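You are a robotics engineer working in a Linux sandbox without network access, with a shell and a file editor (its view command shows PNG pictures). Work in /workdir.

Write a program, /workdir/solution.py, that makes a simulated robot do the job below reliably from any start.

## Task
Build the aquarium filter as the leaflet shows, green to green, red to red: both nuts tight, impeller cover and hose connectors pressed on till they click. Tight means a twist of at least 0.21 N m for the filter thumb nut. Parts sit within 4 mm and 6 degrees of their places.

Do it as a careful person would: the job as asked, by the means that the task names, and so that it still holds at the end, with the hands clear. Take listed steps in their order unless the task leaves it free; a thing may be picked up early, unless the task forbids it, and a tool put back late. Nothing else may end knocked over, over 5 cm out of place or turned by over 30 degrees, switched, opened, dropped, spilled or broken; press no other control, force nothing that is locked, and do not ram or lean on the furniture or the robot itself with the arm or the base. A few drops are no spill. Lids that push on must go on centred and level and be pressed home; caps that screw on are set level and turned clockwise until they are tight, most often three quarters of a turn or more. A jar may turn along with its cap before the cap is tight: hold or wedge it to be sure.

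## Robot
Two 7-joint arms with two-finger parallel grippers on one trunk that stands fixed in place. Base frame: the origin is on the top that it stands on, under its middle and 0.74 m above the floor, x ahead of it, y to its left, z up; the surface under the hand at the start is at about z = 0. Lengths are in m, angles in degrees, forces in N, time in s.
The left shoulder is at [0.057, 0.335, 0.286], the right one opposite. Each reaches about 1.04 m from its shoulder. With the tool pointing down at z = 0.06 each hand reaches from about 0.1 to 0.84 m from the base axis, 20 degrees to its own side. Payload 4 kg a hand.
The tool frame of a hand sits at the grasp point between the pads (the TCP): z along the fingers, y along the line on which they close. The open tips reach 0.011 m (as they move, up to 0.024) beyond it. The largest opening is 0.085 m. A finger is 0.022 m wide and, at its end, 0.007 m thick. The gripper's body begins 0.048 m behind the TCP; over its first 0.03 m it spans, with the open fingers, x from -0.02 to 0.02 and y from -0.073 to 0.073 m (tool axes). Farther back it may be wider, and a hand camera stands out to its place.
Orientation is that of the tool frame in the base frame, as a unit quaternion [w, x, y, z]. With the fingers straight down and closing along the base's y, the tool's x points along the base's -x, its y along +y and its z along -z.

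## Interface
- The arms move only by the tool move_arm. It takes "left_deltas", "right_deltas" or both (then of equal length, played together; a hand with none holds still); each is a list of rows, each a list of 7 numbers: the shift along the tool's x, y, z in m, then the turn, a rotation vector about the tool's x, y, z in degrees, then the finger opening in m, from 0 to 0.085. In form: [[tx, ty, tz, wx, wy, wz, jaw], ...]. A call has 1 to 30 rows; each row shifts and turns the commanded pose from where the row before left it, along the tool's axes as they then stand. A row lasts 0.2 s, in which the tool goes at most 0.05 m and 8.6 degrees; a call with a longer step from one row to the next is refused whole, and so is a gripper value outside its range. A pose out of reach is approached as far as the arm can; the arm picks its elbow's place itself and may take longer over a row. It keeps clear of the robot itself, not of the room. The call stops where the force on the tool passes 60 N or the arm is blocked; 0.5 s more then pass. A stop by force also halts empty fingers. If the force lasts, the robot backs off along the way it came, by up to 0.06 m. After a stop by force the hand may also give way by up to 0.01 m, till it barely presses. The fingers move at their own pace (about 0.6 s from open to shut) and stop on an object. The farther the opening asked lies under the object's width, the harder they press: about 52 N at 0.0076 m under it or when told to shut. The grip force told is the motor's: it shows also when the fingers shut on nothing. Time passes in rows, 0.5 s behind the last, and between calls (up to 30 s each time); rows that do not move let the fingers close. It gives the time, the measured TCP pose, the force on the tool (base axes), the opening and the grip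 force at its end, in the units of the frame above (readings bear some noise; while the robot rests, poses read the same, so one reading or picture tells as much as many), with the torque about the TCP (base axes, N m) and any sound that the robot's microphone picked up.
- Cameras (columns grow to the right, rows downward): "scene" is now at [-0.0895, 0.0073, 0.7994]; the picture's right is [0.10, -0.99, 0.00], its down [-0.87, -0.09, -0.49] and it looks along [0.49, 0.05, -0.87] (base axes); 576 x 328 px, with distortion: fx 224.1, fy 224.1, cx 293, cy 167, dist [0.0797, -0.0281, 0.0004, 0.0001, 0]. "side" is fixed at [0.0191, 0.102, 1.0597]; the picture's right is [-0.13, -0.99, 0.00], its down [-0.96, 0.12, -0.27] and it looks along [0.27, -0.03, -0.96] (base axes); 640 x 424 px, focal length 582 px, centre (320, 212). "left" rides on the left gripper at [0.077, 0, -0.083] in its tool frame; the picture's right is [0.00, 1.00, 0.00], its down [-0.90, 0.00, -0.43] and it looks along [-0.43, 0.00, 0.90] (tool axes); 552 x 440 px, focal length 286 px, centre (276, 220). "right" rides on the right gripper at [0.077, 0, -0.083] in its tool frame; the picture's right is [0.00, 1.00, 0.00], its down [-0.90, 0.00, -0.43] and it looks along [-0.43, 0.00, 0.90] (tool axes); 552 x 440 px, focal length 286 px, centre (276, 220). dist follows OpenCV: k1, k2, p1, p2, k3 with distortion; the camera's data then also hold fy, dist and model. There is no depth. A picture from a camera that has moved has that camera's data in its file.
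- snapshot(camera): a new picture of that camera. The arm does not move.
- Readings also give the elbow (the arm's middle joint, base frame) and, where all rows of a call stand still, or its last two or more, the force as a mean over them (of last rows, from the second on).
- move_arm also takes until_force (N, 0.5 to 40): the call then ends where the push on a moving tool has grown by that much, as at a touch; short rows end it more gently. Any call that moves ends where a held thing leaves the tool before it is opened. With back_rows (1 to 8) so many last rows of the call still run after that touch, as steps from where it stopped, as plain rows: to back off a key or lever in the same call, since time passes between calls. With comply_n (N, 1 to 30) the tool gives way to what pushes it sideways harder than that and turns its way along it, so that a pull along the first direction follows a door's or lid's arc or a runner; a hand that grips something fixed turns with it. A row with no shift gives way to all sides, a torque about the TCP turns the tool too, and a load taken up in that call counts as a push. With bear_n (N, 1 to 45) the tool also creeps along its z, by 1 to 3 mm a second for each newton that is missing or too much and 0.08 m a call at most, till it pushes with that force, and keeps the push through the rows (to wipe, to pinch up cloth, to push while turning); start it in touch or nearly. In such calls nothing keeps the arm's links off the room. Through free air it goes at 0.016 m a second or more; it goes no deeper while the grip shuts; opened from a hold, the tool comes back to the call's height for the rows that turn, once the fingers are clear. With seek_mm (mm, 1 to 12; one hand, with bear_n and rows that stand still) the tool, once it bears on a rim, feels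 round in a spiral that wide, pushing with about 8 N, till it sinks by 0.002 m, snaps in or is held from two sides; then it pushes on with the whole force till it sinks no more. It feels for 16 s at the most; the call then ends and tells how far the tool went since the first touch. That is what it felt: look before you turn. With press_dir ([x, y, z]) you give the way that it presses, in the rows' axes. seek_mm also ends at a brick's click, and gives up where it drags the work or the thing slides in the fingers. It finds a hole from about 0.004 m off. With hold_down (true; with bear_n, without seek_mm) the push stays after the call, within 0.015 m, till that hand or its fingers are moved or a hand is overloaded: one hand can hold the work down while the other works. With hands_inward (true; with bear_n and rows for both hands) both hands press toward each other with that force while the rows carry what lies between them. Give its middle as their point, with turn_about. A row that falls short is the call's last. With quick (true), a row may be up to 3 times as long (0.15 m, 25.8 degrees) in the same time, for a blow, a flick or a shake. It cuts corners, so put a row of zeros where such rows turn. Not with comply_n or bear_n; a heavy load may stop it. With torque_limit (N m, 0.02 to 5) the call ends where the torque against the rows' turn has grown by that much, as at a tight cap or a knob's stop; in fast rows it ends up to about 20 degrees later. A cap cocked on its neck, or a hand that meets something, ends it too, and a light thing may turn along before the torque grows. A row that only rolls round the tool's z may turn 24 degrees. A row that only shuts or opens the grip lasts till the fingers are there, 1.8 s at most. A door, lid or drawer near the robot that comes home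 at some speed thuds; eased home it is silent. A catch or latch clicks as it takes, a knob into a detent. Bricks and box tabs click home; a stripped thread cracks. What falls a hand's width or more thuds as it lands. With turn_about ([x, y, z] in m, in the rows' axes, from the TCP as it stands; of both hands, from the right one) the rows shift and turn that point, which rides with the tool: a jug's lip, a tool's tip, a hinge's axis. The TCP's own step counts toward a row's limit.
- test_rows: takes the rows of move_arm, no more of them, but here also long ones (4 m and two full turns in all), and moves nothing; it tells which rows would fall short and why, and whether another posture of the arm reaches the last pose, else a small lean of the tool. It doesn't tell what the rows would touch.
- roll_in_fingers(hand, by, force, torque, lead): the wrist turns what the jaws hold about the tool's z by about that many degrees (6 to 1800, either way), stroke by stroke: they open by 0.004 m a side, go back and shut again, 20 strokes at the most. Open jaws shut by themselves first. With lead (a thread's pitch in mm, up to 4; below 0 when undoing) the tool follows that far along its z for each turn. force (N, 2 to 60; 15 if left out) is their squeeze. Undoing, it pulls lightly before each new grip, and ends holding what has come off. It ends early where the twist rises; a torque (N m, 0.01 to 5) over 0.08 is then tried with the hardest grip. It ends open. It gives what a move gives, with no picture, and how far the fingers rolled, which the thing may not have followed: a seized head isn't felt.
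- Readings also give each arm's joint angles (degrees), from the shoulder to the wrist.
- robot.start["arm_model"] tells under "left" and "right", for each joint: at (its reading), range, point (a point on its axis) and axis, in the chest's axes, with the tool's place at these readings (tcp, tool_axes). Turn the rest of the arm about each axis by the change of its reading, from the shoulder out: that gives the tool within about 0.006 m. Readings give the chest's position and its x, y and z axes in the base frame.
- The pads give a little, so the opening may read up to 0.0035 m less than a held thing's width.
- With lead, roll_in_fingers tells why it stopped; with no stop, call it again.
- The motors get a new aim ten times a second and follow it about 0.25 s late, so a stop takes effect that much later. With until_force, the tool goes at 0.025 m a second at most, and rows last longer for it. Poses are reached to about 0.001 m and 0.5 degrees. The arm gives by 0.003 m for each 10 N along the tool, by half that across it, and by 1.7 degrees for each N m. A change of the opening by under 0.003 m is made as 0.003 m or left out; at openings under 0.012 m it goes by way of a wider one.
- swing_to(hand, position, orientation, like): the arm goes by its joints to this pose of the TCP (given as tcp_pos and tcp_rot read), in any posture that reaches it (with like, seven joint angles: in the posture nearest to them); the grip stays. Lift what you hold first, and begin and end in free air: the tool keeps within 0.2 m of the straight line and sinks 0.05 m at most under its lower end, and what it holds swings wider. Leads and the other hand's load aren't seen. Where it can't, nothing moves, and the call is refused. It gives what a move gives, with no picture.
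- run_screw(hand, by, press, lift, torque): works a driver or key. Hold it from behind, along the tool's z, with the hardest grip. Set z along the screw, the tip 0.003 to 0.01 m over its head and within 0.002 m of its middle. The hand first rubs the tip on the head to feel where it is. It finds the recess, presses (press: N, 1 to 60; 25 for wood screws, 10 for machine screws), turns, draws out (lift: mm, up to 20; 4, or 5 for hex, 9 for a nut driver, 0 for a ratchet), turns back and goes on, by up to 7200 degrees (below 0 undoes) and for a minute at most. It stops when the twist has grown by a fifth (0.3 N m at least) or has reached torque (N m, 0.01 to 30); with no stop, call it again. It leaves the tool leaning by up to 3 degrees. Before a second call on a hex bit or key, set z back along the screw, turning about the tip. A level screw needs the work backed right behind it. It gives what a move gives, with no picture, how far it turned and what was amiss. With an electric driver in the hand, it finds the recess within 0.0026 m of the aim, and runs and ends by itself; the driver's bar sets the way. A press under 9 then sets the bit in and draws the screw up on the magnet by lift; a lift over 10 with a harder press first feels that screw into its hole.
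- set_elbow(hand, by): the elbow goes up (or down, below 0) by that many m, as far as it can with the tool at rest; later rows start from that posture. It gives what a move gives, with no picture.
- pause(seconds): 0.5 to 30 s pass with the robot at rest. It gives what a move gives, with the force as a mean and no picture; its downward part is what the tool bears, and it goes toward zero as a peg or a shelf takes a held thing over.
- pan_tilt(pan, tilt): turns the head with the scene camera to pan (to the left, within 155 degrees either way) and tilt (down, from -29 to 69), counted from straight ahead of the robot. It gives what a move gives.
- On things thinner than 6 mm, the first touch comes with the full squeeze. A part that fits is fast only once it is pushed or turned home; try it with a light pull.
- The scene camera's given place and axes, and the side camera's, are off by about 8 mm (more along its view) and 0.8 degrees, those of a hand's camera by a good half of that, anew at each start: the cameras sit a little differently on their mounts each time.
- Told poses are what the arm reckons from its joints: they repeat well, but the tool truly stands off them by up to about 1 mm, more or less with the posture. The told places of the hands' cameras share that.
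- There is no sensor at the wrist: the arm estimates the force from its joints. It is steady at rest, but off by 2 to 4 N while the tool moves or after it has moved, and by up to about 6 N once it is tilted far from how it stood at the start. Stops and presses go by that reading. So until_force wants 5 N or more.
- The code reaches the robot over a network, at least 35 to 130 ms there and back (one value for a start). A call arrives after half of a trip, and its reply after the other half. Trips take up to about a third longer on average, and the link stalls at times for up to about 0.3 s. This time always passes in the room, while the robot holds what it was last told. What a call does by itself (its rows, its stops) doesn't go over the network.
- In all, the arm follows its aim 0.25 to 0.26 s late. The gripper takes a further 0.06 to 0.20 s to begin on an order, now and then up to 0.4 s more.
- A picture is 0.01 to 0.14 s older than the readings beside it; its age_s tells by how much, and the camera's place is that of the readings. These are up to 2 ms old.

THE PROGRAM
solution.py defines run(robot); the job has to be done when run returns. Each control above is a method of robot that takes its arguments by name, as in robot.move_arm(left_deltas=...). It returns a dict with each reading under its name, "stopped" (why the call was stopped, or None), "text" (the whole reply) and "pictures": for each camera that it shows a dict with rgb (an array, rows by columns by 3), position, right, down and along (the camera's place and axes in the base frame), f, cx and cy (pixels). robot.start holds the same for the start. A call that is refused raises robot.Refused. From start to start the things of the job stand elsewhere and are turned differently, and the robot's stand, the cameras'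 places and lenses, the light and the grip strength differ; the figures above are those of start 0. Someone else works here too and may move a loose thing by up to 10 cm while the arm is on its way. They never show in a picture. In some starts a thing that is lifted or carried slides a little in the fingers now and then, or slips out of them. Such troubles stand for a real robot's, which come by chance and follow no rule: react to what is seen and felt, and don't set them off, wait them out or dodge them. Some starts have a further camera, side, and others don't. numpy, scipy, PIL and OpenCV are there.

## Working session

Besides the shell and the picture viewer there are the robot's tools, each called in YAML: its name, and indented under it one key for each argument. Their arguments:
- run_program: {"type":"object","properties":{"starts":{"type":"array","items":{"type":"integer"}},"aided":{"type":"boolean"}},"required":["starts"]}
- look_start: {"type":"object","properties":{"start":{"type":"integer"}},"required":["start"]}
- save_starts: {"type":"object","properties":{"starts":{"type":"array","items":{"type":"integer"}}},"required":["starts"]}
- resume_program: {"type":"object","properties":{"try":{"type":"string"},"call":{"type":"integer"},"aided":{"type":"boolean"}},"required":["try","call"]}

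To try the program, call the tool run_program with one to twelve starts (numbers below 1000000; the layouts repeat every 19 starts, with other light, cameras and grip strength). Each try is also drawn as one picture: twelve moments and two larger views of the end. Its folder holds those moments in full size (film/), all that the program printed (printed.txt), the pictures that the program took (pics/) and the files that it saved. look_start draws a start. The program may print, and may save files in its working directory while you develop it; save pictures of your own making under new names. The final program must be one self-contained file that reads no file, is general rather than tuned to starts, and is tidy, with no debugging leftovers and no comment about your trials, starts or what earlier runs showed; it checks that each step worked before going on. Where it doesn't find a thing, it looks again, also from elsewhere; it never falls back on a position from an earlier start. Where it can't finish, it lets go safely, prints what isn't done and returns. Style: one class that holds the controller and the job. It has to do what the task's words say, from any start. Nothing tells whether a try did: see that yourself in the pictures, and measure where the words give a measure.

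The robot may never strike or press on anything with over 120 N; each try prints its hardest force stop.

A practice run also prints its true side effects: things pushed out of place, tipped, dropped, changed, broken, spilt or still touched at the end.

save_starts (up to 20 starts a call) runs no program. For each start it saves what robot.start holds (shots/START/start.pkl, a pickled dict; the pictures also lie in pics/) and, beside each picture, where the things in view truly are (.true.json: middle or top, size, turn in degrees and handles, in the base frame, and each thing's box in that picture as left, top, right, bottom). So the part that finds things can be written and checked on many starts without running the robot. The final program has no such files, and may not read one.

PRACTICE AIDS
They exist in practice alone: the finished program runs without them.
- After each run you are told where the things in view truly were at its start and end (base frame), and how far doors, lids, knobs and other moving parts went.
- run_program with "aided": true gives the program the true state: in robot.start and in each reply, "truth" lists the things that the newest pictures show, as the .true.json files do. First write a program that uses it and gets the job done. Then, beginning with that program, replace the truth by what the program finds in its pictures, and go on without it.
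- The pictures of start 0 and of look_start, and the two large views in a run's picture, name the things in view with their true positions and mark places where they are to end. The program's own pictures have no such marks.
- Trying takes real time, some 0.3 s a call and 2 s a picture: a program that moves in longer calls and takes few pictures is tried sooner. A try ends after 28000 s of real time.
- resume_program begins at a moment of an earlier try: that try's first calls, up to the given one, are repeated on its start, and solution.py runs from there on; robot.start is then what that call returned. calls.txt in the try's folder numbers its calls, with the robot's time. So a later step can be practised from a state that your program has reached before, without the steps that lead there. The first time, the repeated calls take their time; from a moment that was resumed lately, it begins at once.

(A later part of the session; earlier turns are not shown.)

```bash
                turned = self.seating(self.load, seat)[1]
                if turned is not None:
                    return turned
                self.set_down(self.stopover([self.load], seat)[1])
            self.find(part)
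            way = self.direct_way(part, part.frame, seat)
            if way:
                self.pick(way)
                continue
            ways = self.picks(part, part.frame, part.sort.grips)
            self.expect(ways, f'no hand can take the {part.name}')
            way, frame = self.stopover(ways[:6], seat)
            self.pick(way)
            self.set_down(frame)
        raise RuntimeError(f'the {part.name} cannot be taken so that it goes in')

    def install(self, part, seat):
        seat = self.fetch(part, seat)
        self.line_up(seat)
        self.clicked = False
        self.enter(seat)
        finish = {NUT_NAME: self.screw_tight, 'cover': self.press_home, 'red connector': self.press_home,
                  'green connector': self.press_home}.get(part.name, self.slide_in)
        finish(seat)
        self.let_go()
        self.confirm(part, seat)

    def recover(self):
        """After a setback, rises clear and sorts out what is still in the hand."""
        self.call('pause', seconds=1.0)
        self.aims[self.hand] = self.tool()
        if self.load and self.load.hand == self.hand and not self.grasps():
            self.load.part.frame, self.load.part.lost = self.tool() @ self.load.hold, True
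            self.load = None
        if self.aim[2, 3] < 0.2 and self.glide(raised(self.aim, 0.05), 0.004, until_force=15) and self.load:
            self.let_go()
        if not self.load:
            self.set_jaw(OPEN)
        elif not self.load.sure:
            self.unload()

    def persist(self, name, seat):
        """Tries a step of the leaflet till it has worked."""
        setback = None
        for _ in range(TRIES):
            try:
                if setback:
                    self.recover()
                spare = [part for part in self.parts if part.name == name]
                part = self.load.part if self.load else min(spare, key=lambda part: part.lost)
                return self.install(part, seat)
            except (RuntimeError, self.robot.Refused) as trouble:
                setback = trouble
                self.note(trouble)
        raise RuntimeError(setback)

    def note(self, trouble):
        pass

    def build(self):
        todo = list(LEAFLET)
        try:
            for self.hand in HANDS:
                self.move(at_height(self.aim, SURVEY_HEIGHT))
            self.survey()
            while todo:
                name, x, z = todo[0]
                self.persist(name, pose(x * MM, 0, z * MM))
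                todo.pop(0)
        except (RuntimeError, self.robot.Refused) as trouble:
            print(f'Stopped: {trouble}. Not fitted: {", ".join(name for name, _, _ in todo)}.')
        self.finish()

    def finish(self):
        """Sets down what is still held and takes the hand away."""
        try:
            if self.load:
                self.recover()
            if self.load:
                self.unload()
            self.move(raised(self.aim, 0.08))
        except (RuntimeError, self.robot.Refused) as trouble:
            print(f'The hand could not be cleared: {trouble}.')
E
sed -i "s/NUT_NAME/'nut'/" src/i_job.py
cat > src/z_run.py <<'E'


def run(robot):
    FilterBuilder(robot).build()
E
python3 - <<'E'
s=open('/workdir/dev/base.py').read()
s=s.replace("            if name == 'snapshot': s.truth","            s.watch(o)\n            if name == 'snapshot': s.truth")
s=s.replace("    def __getattr__(s, name):","""    def watch(s, o):
        T = o.get('truth') or []
        for t in T:
            old = s.seen.setdefault(t['name'], []); c = np.array(t['centre'])
            if any(np.linalg.norm(c - q) < 0.004 for q in old): continue
            held = s.dev and s.dev.load and TRUE.get(t['name']) == s.dev.load.part.name
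            if len(old) >= (2 if t['name'] in ('filter grid', 'filter thumb nut') else 1) and not held: log('   TRUTH #%d' % s.n, t['name'], 'now', t['centre'], t['yaw'], t['tilt'], 'was', old[-1].tolist())
            if not held: old.append(c)
    dev = None; seen = {}
    def __getattr__(s, name):""")
open('/workdir/dev/base.py','w').write(s)
E
cat > dev/trace.py <<'E'
_match = match
def match(sort, frame, views, freedom, reach=12):
    f = _match(sort, frame, views, freedom, reach); f.start = frame; MATCHES.append(f); return f
MATCHES = []
def tell(f): return 'score %.2f fill %.2f n %d %s' % (f.score, f.fill, f.count, fmtw(inverse(f.start) @ f.frame))
class Dev(FilterBuilder):
    views = []; setbacks = []
    def snap(self):
        v = super().snap(); v.n = self.robot.n; v.truth = self.robot.truth; v.notes = []; self.views.append(v); return v
    def calibrate(self, views):
        c = super().calibrate(views); log('calib %.2f' % c.score, fmtw(inverse(MOUNT) @ c.true), c.balance); return c
    def take_stock(self, views):
        t = time.process_time(); before = {id(p): p.lost for p in self.parts}; super().take_stock(views)
        log('stock %.0fs' % (time.process_time() - t), *['%s %s;' % (p.name, 'LOST' if p.lost else fmt(p.frame)) for p in self.parts if p.lost or before[id(p)]])
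        for v in views: v.notes += [(p.sort.form, p.frame) for p in self.standing()]
    def track(self, part, view, *a):
        try: super().track(part, view, *a)
        finally: log('track', part.name, tell(MATCHES[-1]), fmt(MATCHES[-1].frame)); view.notes.append((part.sort.form, MATCHES[-1].frame))
    def check_load(self, view):
        hold = self.load.hold; MATCHES.clear()
        try: super().check_load(view)
        finally:
            if MATCHES:
                f = max(MATCHES, key=lambda f: f.worth); view.notes.append((self.load.part.sort.form, f.frame))
                log('load', self.load.part.name, 'score %.2f fill %.2f n %d tries %d' % (f.score, f.fill, f.count, len(MATCHES)), 'change', fmtw(self.load.hold @ inverse(hold)))
    def confirm(self, part, seat):
        try: super().confirm(part, seat)
        finally:
            log('confirm', part.name, tell(MATCHES[-1]), 'off', fmtw(inverse(self.filter.frame @ seat) @ part.frame)); self.views[-1].notes.append((part.sort.form, part.frame))
    def height_over(self, seat):
        if getattr(self, 'hn', 0) != self.robot.n: log('   at', fmtw(inverse(self.filter.frame @ seat) @ self.tool() @ self.load.hold))
        self.hn = self.robot.n; return super().height_over(seat)
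    def pick(self, way):
        log('pick', way.part.name, way.hand, 'lean', way.grip.lean, 'fits', way.grip.fits, 'cost %.1f' % way.cost, 'cpu %.0f' % time.process_time()); super().pick(way)
    def set_down(self, frame): log('set down', fmt(frame)); super().set_down(frame)
    def persist(self, name, seat): log('=====', name, '#%d' % self.robot.n); self.step = name; super().persist(name, seat)
    def note(self, trouble): log('SETBACK #%d' % self.robot.n, trouble); self.setbacks.append('%s #%d: %s' % (self.step, self.robot.n, str(trouble)[:50]))
    def dump(self):
        out = []; forms = {}
        for v in self.views:
            d = {k: x for k, x in vars(v).items() if k not in ('hiders', 'colours')}; d['image'] = cv2.imencode('.png', v.image.astype(np.uint8))[1]; out.append(d)
        pickle.dump(dict(views=out, start={k: v for k, v in self.robot.start.items() if k != 'pictures'}, parts=[(p.name, p.frame, p.lost) for p in self.parts], clutter=self.clutter), open('views.pkl', 'wb'))
def run(robot):
    d = Dev(Spy(robot)); d.robot.dev = d
    try: d.build()
    except Exception: log(traceback.format_exc()); print(traceback.format_exc()[-500:])
    log('END', d.setbacks); print(len(d.setbacks), 'setbacks'); d.dump()
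E
cat > tools/show.py <<'E'
from lib import *
def load(run): return pickle.load(open(glob.glob(f'/workdir/runs/{run}*/views.pkl')[0] if not os.path.exists(f'/workdir/runs/{run}') else f'/workdir/runs/{run}/views.pkl','rb'))
def views(run):
    V=[]
    for d in load(run)['views']:
        v=Record(**d); v.image=cv2.imdecode(v.image,1).astype(np.float32); v.hiders=[(gripper(v.gap),v.tool)]; V.append(v)
    return V
def overlay(v,scale=1.7,crop=None,notes=None):
    items=v.notes if notes is None else notes
    im=np.clip(v.image[...,::-1],0,255)/255.; im=(255*im**(1/1.3)).astype(np.uint8)
    x0,y0,x1,y1=crop or (0,0,552,440)
    im=cv2.warpAffine(im,np.array([[scale,0,-x0*scale],[0,scale,-y0*scale]],float),(int((x1-x0)*scale),int((y1-y0)*scale)),flags=cv2.INTER_CUBIC)
    for k,(form,frame) in enumerate(items):
        p=probe(form,frame,Record(**{**vars(v),'hiders':v.hiders+[o for j,o in enumerate(items) if j!=k and o[0] is not form]}),2)
        if p is None: continue
        for q,w in zip(p.pixels,(p.weight*(np.abs(p.offset)<0.8)).max(1)): cv2.circle(im,tuple(np.rint((q-[x0,y0])*scale*16).astype(int)),14,(0,255,0) if w>0.4 else (255,0,255),-1,cv2.LINE_AA,4)
    return im
if __name__=='__main__':
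    ims=[];labels=[]; run=sys.argv[1]; V=views(run); sc=float(sys.argv[3]); crop=eval(os.environ.get('CROP','None'))
    for a in sys.argv[4:]:
        if 'start' in a: run=a; V=views(run); continue
        n=int(a); v=min(V,key=lambda v:abs(v.n-abs(n))); ims.append(overlay(v,sc,crop,[] if n<0 else None)); labels.append(f'{run[4:]} #{v.n}')
    montage(ims,int(sys.argv[2]),'/workdir/view/a.png',1,labels)
E
cat > tools/plan1.py <<'E'
# offline: survey from a recorded dataset, then plan every step
from lib import *
_src=open('/workdir/dev/base.py').read(); exec(_src[_src.index('def fmt('):_src.index('class Spy')])
import time
def stocked(s):
    d=pickle.load(open(glob.glob(f'/workdir/runs/010_start{s}/survey.pkl')[-1],'rb')); b=FilterBuilder(Record(start=d['start'])); V=[]
    for e in d['views']:
        v=Record(**e); v.image=cv2.imdecode(v.image,1).astype(np.float32)
        v.body=np.concatenate([b.frame_balls()]+[beads(forward(b.chains[h],v.joints[h])[1][1:6],0.05) for h in HANDS]); V.append(v)
    b.tour=lambda hand,goals:[v for v in V if v.hand==hand]; b.survey(); return b
def plan(b,s):
    out=[]
    for name,x,z in LEAFLET:
        t=time.process_time(); part=[p for p in b.parts if p.name==name][0]; seat=pose(x*MM,0,z*MM); txt=name[:5]
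        if part.lost: out.append(txt+' LOST'); continue
        for _ in range(3):
            way=b.direct_way(part,part.frame,seat)
            if way: txt+=' %s%d %.1f+%.1f'%(way.hand[0],way.grip.lean,way.cost,b.seating(way,seat)[0]); b.hand=way.hand; break
            ways=b.picks(part,part.frame,part.sort.grips)
            if not ways: txt+=' ***NOPICK'; break
            try: way,f=b.stopover(ways[:6],seat)
            except RuntimeError: txt+=' ***NOSPOT'; break
            txt+=' (%s%d %.1f t%.0f)'%(way.hand[0],way.grip.lean,way.cost,angle(f[:3,2],Z)); part.frame=f
        b.parts.remove(part); b.filter.sort=with_part(b.filter.sort,part.sort,seat); dt=time.process_time()-t
        out.append(txt+(' %.0fs'%dt if dt>3 else ''))
    print(s,'|'.join(out),flush=True)
if __name__=='__main__':
    for s in map(int,sys.argv[1:]): plan(stocked(s),s)
E
cd tools; (OMP_NUM_THREADS=1 python3 plan1.py 19 20 21 22 23 & sleep 2; OMP_NUM_THREADS=1 python3 plan1.py 24 25 26 27 28; wait) 2>&1 | tail -30
```

```text
19 impel r0 1.3+6.8|cover l0 1.7+2.2|grid r15 4.1+2.3|grid r15 2.2+2.3|carbo l0 1.6+2.1|blue  l0 2.4+2.5|black l0 1.2+3.1|lid l0 1.4+1.2|nut l0 2.1+2.2|nut l0 1.2+3.1|red c (r60 2.1 t0) l0 2.7+1.3|green ***NOPICK
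24 impel r0 1.6+8.4|cover l0 1.9+2.2|grid ***NOPICK|grid r0 1.7+2.3|carbo l0 1.7+2.1|blue  l0 3.5+2.2|black l0 1.2+3.1|lid l0 1.4+1.4|nut l0 4.1+2.3|nut (l20 1.9 t0) l0 1.3+3.5|red c ***NOPICK|green ***NOPICK
20 impel r0 2.2+6.8|cover l0 1.7+2.2|grid r15 2.8+2.3|grid r30 3.3+2.5|carbo r0 1.3+2.1|blue  r0 1.8+2.1|black l15 2.6+2.3|lid l0 1.2+1.3|nut l0 2.5+2.2|nut r0 2.2+2.3|red c ***NOPICK|green ***NOPICK
25 impel r0 1.3+7.2|cover (l20 3.8 t0) l0 2.0+2.2|grid r15 29.2+2.8|grid r15 2.2+2.3|carbo l15 3.6+2.2|blue  l0 1.1+2.2|black l0 1.2+2.2|lid l0 1.5+1.3|nut l0 1.2+2.2|nut r0 4.1+2.2|red c (l60 2.2 t0) l0 2.0+1.3|green ***NOPICK
21 impel r0 2.5+8.0|cover (r35 1.3 t0) r0 3.5+3.3|grid r15 5.0+2.3|grid r15 4.6+2.3|carbo r15 2.5+2.2|blue  (l45 2.3 t0) r15 2.3+2.2|black r0 1.2+2.2|lid r0 2.0+1.4|nut r0 1.2+3.9|nut r0 1.3+2.3|red c ***NOPICK|green ***NOPICK
26 impel r0 1.3+7.6|cover l0 2.2+2.2|grid r0 2.0+2.2|grid r15 2.5+2.2|carbo (r45 3.2 t0) l15 4.6+2.1|blue  l0 1.2+2.1|black l0 1.3+2.1|lid l0 1.3+1.5|nut r0 2.0+3.2|nut l0 2.0+2.3|red c ***NOPICK|green (r60 2.1 t0) l0 2.7+1.3
22 impel l0 1.9+6.7|cover l0 1.2+2.1|grid ***NOPICK|grid r15 2.8+2.4|carbo l0 1.9+2.6|blue  r0 1.7+2.3|black r15 3.1+2.3|lid l0 1.9+1.9|nut l0 1.4+2.2|nut r0 2.3+2.2|red c ***NOPICK|green (r60 1.7 t0) l0 2.0+2.4
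23 impel ***NOPICK|cover (l20 2.0 t0) l0 2.0+2.2|grid r0 1.8+3.1|grid r0 1.3+2.4|carbo l0 1.8+2.1|blue  ***NOPICK|black l0 1.2+2.1|lid l15 2.3+1.4|nut r0 3.4+3.9|nut (r35 1.6 t0) r0 3.7+2.2|red c (r60 6.5 t0) r0 3.6+2.3|green ***NOPICK
27 impel l0 1.7+8.1|cover (r45 10.2 t0) l0 1.7+3.1 3s|grid l0 3.6+2.3|grid l15 2.8+2.3|carbo l0 1.2+2.2|blue  l0 1.4+2.2|black l45 13.1+3.8|lid r0 2.3+3.6|nut (r35 1.5 t90) (r55 1.1 t90) (r55 1.1 t90) 40s|nut (r35 1.8 t0) r0 3.4+2.7|red c LOST|green (r40 2.3 t0) r0 3.3+2.4
28 impel r0 1.2+8.1|cover (r20 1.7 t0) r0 1.2+3.4|grid r0 10.6+3.0|grid r0 1.3+2.5|carbo l0 1.7+2.1|blue  l0 1.6+2.1|black l0 1.2+2.1|lid l0 1.8+1.4|nut r0 3.5+3.3|nut l0 1.8+2.2|red c (l60 1.4 t101) (l60 2.3 t0) l0 1.5+1.3|green (r40 2.7 t0) r0 3.9+1.3
```

```bash
cd /workdir; ls -la . src tools dev; wc -l src/*
```

```text
.:
total 84
drwxr-xr-x 10 agent agent  4096 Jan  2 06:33 .
drwxr-xr-x 22 root  root   4096 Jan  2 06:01 ..
drwxr-xr-x  2 agent agent  4096 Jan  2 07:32 dev
drwxr-xr-x  2 agent agent  4096 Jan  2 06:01 pics
drwxr-xr-x 31 agent agent  4096 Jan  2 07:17 runs
drwxr-xr-x 21 agent agent  4096 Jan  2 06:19 shots
-rw-r--r--  1 agent agent 37885 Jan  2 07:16 solution.py
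drwxr-xr-x  2 agent agent  4096 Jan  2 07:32 src
drwxr-xr-x  3 agent agent  4096 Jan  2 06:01 start0
drwxr-xr-x  2 agent agent  4096 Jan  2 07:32 tools
drwxr-xr-x  2 agent agent  4096 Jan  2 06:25 view

dev:
total 40
drwxr-xr-x  2 agent agent 4096 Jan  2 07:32 .
drwxr-xr-x 10 agent agent 4096 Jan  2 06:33 ..
-rw-r--r--  1 agent agent 3431 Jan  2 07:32 base.py
-rw-r--r--  1 agent agent 2407 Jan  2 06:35 collect.py
-rw-r--r--  1 agent agent  909 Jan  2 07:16 collect2.py
-rw-r--r--  1 agent agent 9718 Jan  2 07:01 exp1.py
-rw-r--r--  1 agent agent 1412 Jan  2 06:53 exp2.py
-rw-r--r--  1 agent agent 3436 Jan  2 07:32 trace.py

src:
total 96
drwxr-xr-x  2 agent agent  4096 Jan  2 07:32 .
drwxr-xr-x 10 agent agent  4096 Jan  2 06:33 ..
-rw-r--r--  1 agent agent  8301 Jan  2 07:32 a_geometry.py
-rw-r--r--  1 agent agent  3826 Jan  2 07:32 b_models.py
-rw-r--r--  1 agent agent  6504 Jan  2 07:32 c_fit.py
-rw-r--r--  1 agent agent  8775 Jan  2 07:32 d_find.py
-rw-r--r--  1 agent agent  3766 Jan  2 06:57 e_arm.py
-rw-r--r--  1 agent agent  5974 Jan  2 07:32 f_parts.py
-rw-r--r--  1 agent agent  9911 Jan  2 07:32 g_builder.py
-rw-r--r--  1 agent agent  7676 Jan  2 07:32 h_seeing.py
-rw-r--r--  1 agent agent 14006 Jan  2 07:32 i_job.py
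-rw-r--r--  1 agent agent    51 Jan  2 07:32 z_run.py

tools:
total 43556
drwxr-xr-x  2 agent agent     4096 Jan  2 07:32 .
drwxr-xr-x 10 agent agent     4096 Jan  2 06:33 ..
-rw-r--r--  1 agent agent     4276 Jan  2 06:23 ba.py
-rw-r--r--  1 agent agent      337 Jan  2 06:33 build.py
-rw-r--r--  1 agent agent    62245 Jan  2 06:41 cal1.pkl
-rw-r--r--  1 agent agent     2073 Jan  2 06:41 cal1.py
-rw-r--r--  1 agent agent     3121 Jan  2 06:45 cal2.py
-rw-r--r--  1 agent agent     2014 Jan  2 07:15 col1.py
-rw-r--r--  1 agent agent    68739 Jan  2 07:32 core.py
-rw-r--r--  1 agent agent      837 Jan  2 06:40 data.py
-rw-r--r--  1 agent agent      949 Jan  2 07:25 data2.py
-rw-r--r--  1 agent agent     2310 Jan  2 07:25 det1.py
-rw-r--r--  1 agent agent     3346 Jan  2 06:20 explore_base.py
-rw-r--r--  1 agent agent     1434 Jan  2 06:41 fing.py
-rw-r--r--  1 agent agent 44356119 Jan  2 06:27 geo0.pkl
-rw-r--r--  1 agent agent     1429 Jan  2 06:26 geo0.py
-rw-r--r--  1 agent agent     4400 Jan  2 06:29 geo1.py
-rw-r--r--  1 agent agent      264 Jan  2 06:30 geo2.py
-rwxr-xr-x  1 agent agent      452 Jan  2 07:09 lg.sh
-rw-r--r--  1 agent agent     1151 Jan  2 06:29 lib.py
-rw-r--r--  1 agent agent      917 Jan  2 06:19 montage.py
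-rw-r--r--  1 agent agent     1692 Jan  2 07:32 plan1.py
-rw-r--r--  1 agent agent     1266 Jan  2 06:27 rect.py
-rw-r--r--  1 agent agent     1599 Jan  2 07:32 show.py
-rw-r--r--  1 agent agent      399 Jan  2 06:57 t0.py
-rw-r--r--  1 agent agent     1428 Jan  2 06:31 t_ik.py
-rw-r--r--  1 agent agent      777 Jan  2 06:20 truth.py
  201 src/a_geometry.py
   71 src/b_models.py
  127 src/c_fit.py
  164 src/d_find.py
   67 src/e_arm.py
  112 src/f_parts.py
  197 src/g_builder.py
  137 src/h_seeing.py
  290 src/i_job.py
    4 src/z_run.py
 1370 total
```

```bash
cd /workdir; cat src/a_geometry.py src/b_models.py
```

```text
import functools
import itertools
import math
from types import SimpleNamespace as Record

import cv2
import numpy as np
from scipy import ndimage
from scipy.spatial.distance import cdist
from scipy.spatial.transform import Rotation

MM = 0.001
X, Y, Z = np.eye(3)


# ---------------------------------------------------------------- poses

def turn(axis, degrees):
    """Pose that turns about an axis through the origin."""
    return pose(rotation=cv2.Rodrigues(np.asarray(axis, float) * math.radians(degrees))[0])


def pose(x=0.0, y=0.0, z=0.0, rotation=None):
    result = np.eye(4)
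    result[:3, 3] = x, y, z
    if rotation is not None:
        result[:3, :3] = rotation
    return result


def inverse(frame):
    return pose(*(-frame[:3, 3] @ frame[:3, :3]), frame[:3, :3].T)


def carry(frame, points):
    return np.asarray(points) @ frame[:3, :3].T + frame[:3, 3]


def nudge(twist):
    """Pose for a small shift (m) and rotation vector (rad)."""
    return pose(*twist[:3], cv2.Rodrigues(np.array(twist[3:], float))[0])


def twist_of(frame):
    return np.r_[frame[:3, 3], Rotation.from_matrix(frame[:3, :3]).as_rotvec()]


def adjoint(frame):
    """Matrix that rewrites a twist given in the frame into the axes that the frame is given in."""
    result = np.kron(np.eye(2), frame[:3, :3])
    result[:3, 3:] = np.cross(frame[:3, 3], frame[:3, :3].T).T
    return result


def gap_between(first, second):
    """Distance (m) and angle (degrees) between two poses."""
    twist = twist_of(inverse(first) @ second)
    return np.linalg.norm(twist[:3]), math.degrees(np.linalg.norm(twist[3:]))


def heading(vector):
    return math.degrees(math.atan2(vector[1], vector[0]))


def angle(first, second):
    return math.degrees(math.atan2(np.linalg.norm(np.cross(first, second)), np.dot(first, second)))


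# ---------------------------------------------------------------- shapes (sizes in mm)

def span(size):
    return np.array((-size, size) if np.isscalar(size) else size, float) * MM


def block(x, y, z, frame=np.eye(4), drawn=True):
    """Box; each extent is a range or a half size. Only drawn solids lend their edges to a fit."""
    ends = np.array([span(x), span(y), span(z)])
    return Record(frame=frame @ pose(*ends.mean(1)), half=np.diff(ends)[:, 0] / 2, radii=None, drawn=drawn)


def drum(z, radius, x=0, y=0, drawn=True):
    """Upright cylinder, or cone if two radii are given."""
    radii, ends = np.broadcast_to(np.array(radius, float) * MM, 2), span(z)
    half = np.array([radii.mean(), radii.mean(), (ends[1] - ends[0]) / 2])
    return Record(frame=pose(x * MM, y * MM, ends.mean()), half=half, radii=radii, drawn=drawn)


def ring(z, radius, x=0, y=0):
    """Circle on a level face: the rim of a hole or of a painted disc."""
    return drum((z, z), radius, x, y)


def corners(solid):
    return carry(solid.frame, solid.half * list(itertools.product((-1, 1), repeat=3)))


def outline(solid, step):
    """Points on a solid's edges, each with the normals of the two faces that meet there."""
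    rows = []
    if solid.radii is None:
        for along, first, second in ((0, 1, 2), (1, 2, 0), (2, 0, 1)):
            count = max(1, round(2 * solid.half[along] / step))
            places = np.outer((np.arange(count) + 0.5) * 2 / count - 1, np.eye(3)[along])
            for a, b in itertools.product((-1, 1), repeat=2):
                one, other = a * np.eye(3)[first], b * np.eye(3)[second]
                rows += [((place + one + other) * solid.half, one, other) for place in places]
    else:
        for side, radius in list(zip((-1, 1), solid.radii))[0 if solid.half[2] else 1:]:
            for phi in np.linspace(0, 2 * np.pi, max(12, round(2 * np.pi * radius / step)), endpoint=False):
                out = np.array([math.cos(phi), math.sin(phi), 0])
                rows.append((out * radius + side * solid.half[2] * Z, out, side * Z))
    rows = np.array(rows) @ solid.frame[:3, :3].T
    rows[:, 0] += solid.frame[:3, 3]
    return rows


def shape(*solids, step=2.0):
    """Union of solids with the sampled edges that show on it."""
    bodies = [solid for solid in solids if solid.half[2] > 0]
    made = Record(solids=solids, step=step * MM,
                  frames=np.array([inverse(solid.frame) for solid in bodies]),
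                  halves=np.array([solid.half for solid in bodies]),
                  round=np.array([solid.radii is not None for solid in bodies]))
    edges = [np.zeros((0, 3, 3))]
    for solid in solids:
        if solid.drawn:
            rows = outline(solid, made.step)
            if solid.half[2]:
                filled = sum(distance(made, rows[:, 0] + 0.3 * MM * (a * rows[:, 1] + b * rows[:, 2])) < 0
                             for a, b in ((1, 1), (1, -1), (-1, 1)))
                rows = rows[filled % 2 == 0]
            edges.append(rows)
    made.edges = np.concatenate(edges)
    made.corners = np.concatenate([corners(solid) for solid in bodies])
    return made


def lines(*ends, step=1.5):
    """Shape that consists of bare edges, each given by its two ends."""
    made, edges = shape(block(0.1, 0.1, 0.1), step=step), []
    for start, end in np.array(ends) * MM:
        length = np.linalg.norm(end - start)
        frame = Rotation.align_vectors([(end - start) / length], [Z])[0].as_matrix()
        edges += [(point, frame[:, 0], frame[:, 1]) for point in np.linspace(start, end, round(length / made.step))]
    made.edges = np.array(edges)
    return made


def skin(form, step=6 * MM):
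    """Points all over a shape's surface."""
    low, high = form.corners.min(0), form.corners.max(0)
    axes = [np.linspace(a, b, 2 + int((b - a) / step)) for a, b in zip(low, high)]
    points = np.stack(np.meshgrid(*axes), -1).reshape(-1, 3)
    return np.r_[points[np.abs(distance(form, points) + step / 2) < step * 0.51], form.edges[:, 0]]


def in_solids(form, points):
    """Points in the frame of each solid of a shape."""
    return points @ form.frames[:, :3, :3].transpose(0, 2, 1) + form.frames[:, None, :3, 3]


def distance(form, points):
    """Signed distance of points from a shape."""
    local = np.abs(in_solids(form, points))
    local[form.round, :, 0] = np.hypot(local[form.round, :, 0], local[form.round, :, 1])
    local[form.round, :, 1] = -1
    beyond = local - form.halves[:, None]
    return (np.linalg.norm(np.maximum(beyond, 0), axis=2) + np.minimum(beyond.max(2), 0)).min(0)


def hidden(form, points, eye, swell):
    """Which points the shape, swollen by so much, hides from the eye."""
    start = in_solids(form, points)
    way = in_solids(form, eye[None]) - start + 1e-12
    half = np.maximum(form.halves + swell, 1e-6)[:, None]
    one, other = (-half - start) / way, (half - start) / way
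    enter, leave = np.minimum(one, other), np.maximum(one, other)
    flat, drift = start[form.round, :, :2], way[form.round, :, :2]
    a, b = (drift ** 2).sum(2), (flat * drift).sum(2)
    root = np.sqrt(np.maximum(b ** 2 - a * ((flat ** 2).sum(2) - half[form.round, :, 0] ** 2), 0))
    enter[form.round, :, 0], leave[form.round, :, 0] = (-b - root) / a, (-b + root) / a
    return (np.maximum(enter.max(2), 0) < np.minimum(leave.min(2), 1)).any(0)


def edges_from(form, eye):
    """Edge points and their face normals that show from the eye, the sides of round solids included."""
    edges = [form.edges]
    for solid in form.solids:
        if solid.drawn and solid.radii is not None and solid.half[2] > form.step / 2:
            local = eye - solid.frame[:3, 3]
            spread = math.acos(min(1.0, solid.half[0] / (math.hypot(*local[:2]) + 1e-9)))
            count = max(1, round(2 * solid.half[2] / form.step))
            share = (np.arange(count)[:, None] + 0.5) / count
            for phi in math.atan2(local[1], local[0]) + np.array([-spread, spread]):
                out = np.array([math.cos(phi), math.sin(phi), 0])
                low, high = (out * solid.radii[:, None] + np.outer((-1, 1), Z) * solid.half[2])
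                points = solid.frame[:3, 3] + low + share * (high - low)
                normals = np.broadcast_to([out, np.cross(Z, out)], (count, 2, 3))
                edges.append(np.concatenate([points[:, None], normals], 1))
    edges = np.concatenate(edges)
    return edges[~hidden(form, edges[:, 0], eye, -0.25 * MM)]


EDGE_CONTRAST = 8.0
EDGE_NOISE = 1.0
ELBOW_SWINGS = np.tile(np.arange(-60, 61, 10), 2)
LEVEL = np.eye(4)
DOWN = pose(rotation=np.diag([-1.0, 1.0, -1.0]))
HANDS = ('left', 'right')
OTHER = {'left': 'right', 'right': 'left'}
PARKING = {'left': pose(0.25, 0.7, 0.42) @ turn(Z, -120) @ DOWN, 'right': pose(0.25, -0.7, 0.42) @ turn(Z, 120) @ DOWN}
OPEN = 0.085
BITE = 0.008
MOUNT = pose(0.077, 0, -0.083) @ turn(Y, -25.48) @ turn(Z, 90)
MOUNT_DOUBT = np.diag([0.003, 0.003, 0.007, *np.radians([0.4] * 3)])
BODY_MARGIN = 0.01
TRAVEL_HEIGHT = 0.28
SURVEY_HEIGHT = 0.42
SURVEY = [(0.25, 0.65, 180), (0.35, 0.7, -90), (0.3, 0.45, 0), (0.3, 0.38, 180), (0.55, 0.45, 180), (0.55, 0.12, 180),
          (0.25, 0.12, 180), (0.35, 0, 90), (0.25, 0.12, 0)]
PITCH = 2
TIGHT = 0.3
TRIES = 7
KNOWN, WOOD, DARK, PALE, RED, ORANGE, YELLOW, GREEN, TEAL, BLUE = 2 ** np.arange(10)
WOOD_COLOUR = np.array([205, 160, 95], np.float32)
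CELL = 0.004
MAP_CORNER, MAP_SIZE = np.array([-0.16, -0.96]), (240, 480)


def fingertip(gap):
    """How far the fingertips reach beyond the TCP at an opening."""
    return math.sqrt(0.0575 ** 2 - (gap / 2 - 0.0057) ** 2) - 0.033


CASE = shape(block((-119, -100), 45, (0, 70)), block((100, 119), 45, (0, 70)),
             block(100, (-45, -41), (0, 70)), block(100, (41, 45), (0, 70)), block(100, 41, (0, 6), drawn=False),
             block((41, 100), 41, (6, 60)), drum((60, 68), 19.5, 71), ring(68, 16.5, 71),
             drum((70, 120), 3, -110), drum((70, 120), 3, 110),
             *[block((x - 1.5, x + 1.5), y, (6, 68)) for x in (-56.4, -48.2, -2.7, 5.5) for y in ((-41, -37.3), (37.3, 41))], step=3)
LID = shape(block(119, 45, (0, 36)), block(21.5, 6, (36, 55.5)), *[s for x in (-58, 58) for s in
            (drum((36, 47.5), 7.1, x), ring(36.7, 17.4, x), ring(47.5, 4.4, x))], ring(36, 4.1, -110), ring(36, 4.1, 110), step=3)
FOAM = shape(block(18.9, 38.9, (0.3, 89.3)), step=3)
CARBON = shape(block(15.2, 39.3, (0, 90)), step=3)
GRID = shape(block(2, 40, (0, 90)), step=3)
STAND = shape(block(65, 48, (0, 5)), drum((5, 22), 10.4, 45), ring(22, 8, 45),
              *[block((x - 1.5, x + 1.5), 35, (5, 26)) for x in (-54.5, -45.5, -9.5, -0.5)], step=3)
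COVER = shape(drum((0, 20.5), 22), drum((20.5, 33), 8), ring(33, 5.3))
NUT = shape(drum((0, 4), 8, drawn=False), drum((4, 17), 13.5), ring(17, 3.5), step=1.5)
IMPELLER = shape(drum((0, 28), 7), drum((28, 30), 14.5), drum((30, 43), 4.9),
                 *[block(14.3, 1, (30, 43), turn(Z, a)) for a in (0, 60, 120)], step=1.5)
CONNECTOR = shape(drum((0, 22), 11.8), drum((22, 24.5), (11.8, 9)), ring(0, 7.7), drum((24.5, 30), 6.7),
                  *[drum((z, z + 6), (7.6, 6.3)) for z in (30, 36, 42)], step=1.5)


PADS = lines(*[((x0, side * y0, z0), (x1, side * y1, z1)) for side in (-1, 1) for x0, y0, z0, x1, y1, z1 in (
    (-11, 43.05, -25, -11, 43.05, 4), (-5, 43.05, 10.9, 5, 43.05, 10.9), (11, 44.3, -25, 11, 44.3, 5),
    (11, 49.55, -25, 11, 49.55, -5), (11, 45, -26.9, 11, 49, -26.9))])


@functools.lru_cache
def gripper(gap, whole=False):
    """The fingers and their linkage at an opening; whole, also the camera and the wrist."""
    tip, side = fingertip(gap) / MM, gap / 2 / MM
    boxes = [(11, (side, side + 7), (tip - 38, tip)), (8, (side + 7, side + 11), (tip - 40, tip - 9)),
             (19, (side + 2, side + 17), (tip - 60, tip - 39)), (14, (side, side + 30), (tip - 60, tip - 46)),
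             (20, (min(side, 10), 73), (-100, tip - 58))]
    solids = [block(x, sorted(way * np.array(y)), z, drawn=False) for x, y, z in boxes for way in (-1, 1)]
    solids += [block(32, 42, (-140, -64), drawn=False)]
    if whole:
        solids += [block((30, 97), 18, (-108, -66), drawn=False), block((30, 84), 47, (-168, -125), drawn=False),
                   drum((-350, -120), 49, drawn=False)]
    return shape(*solids)
```

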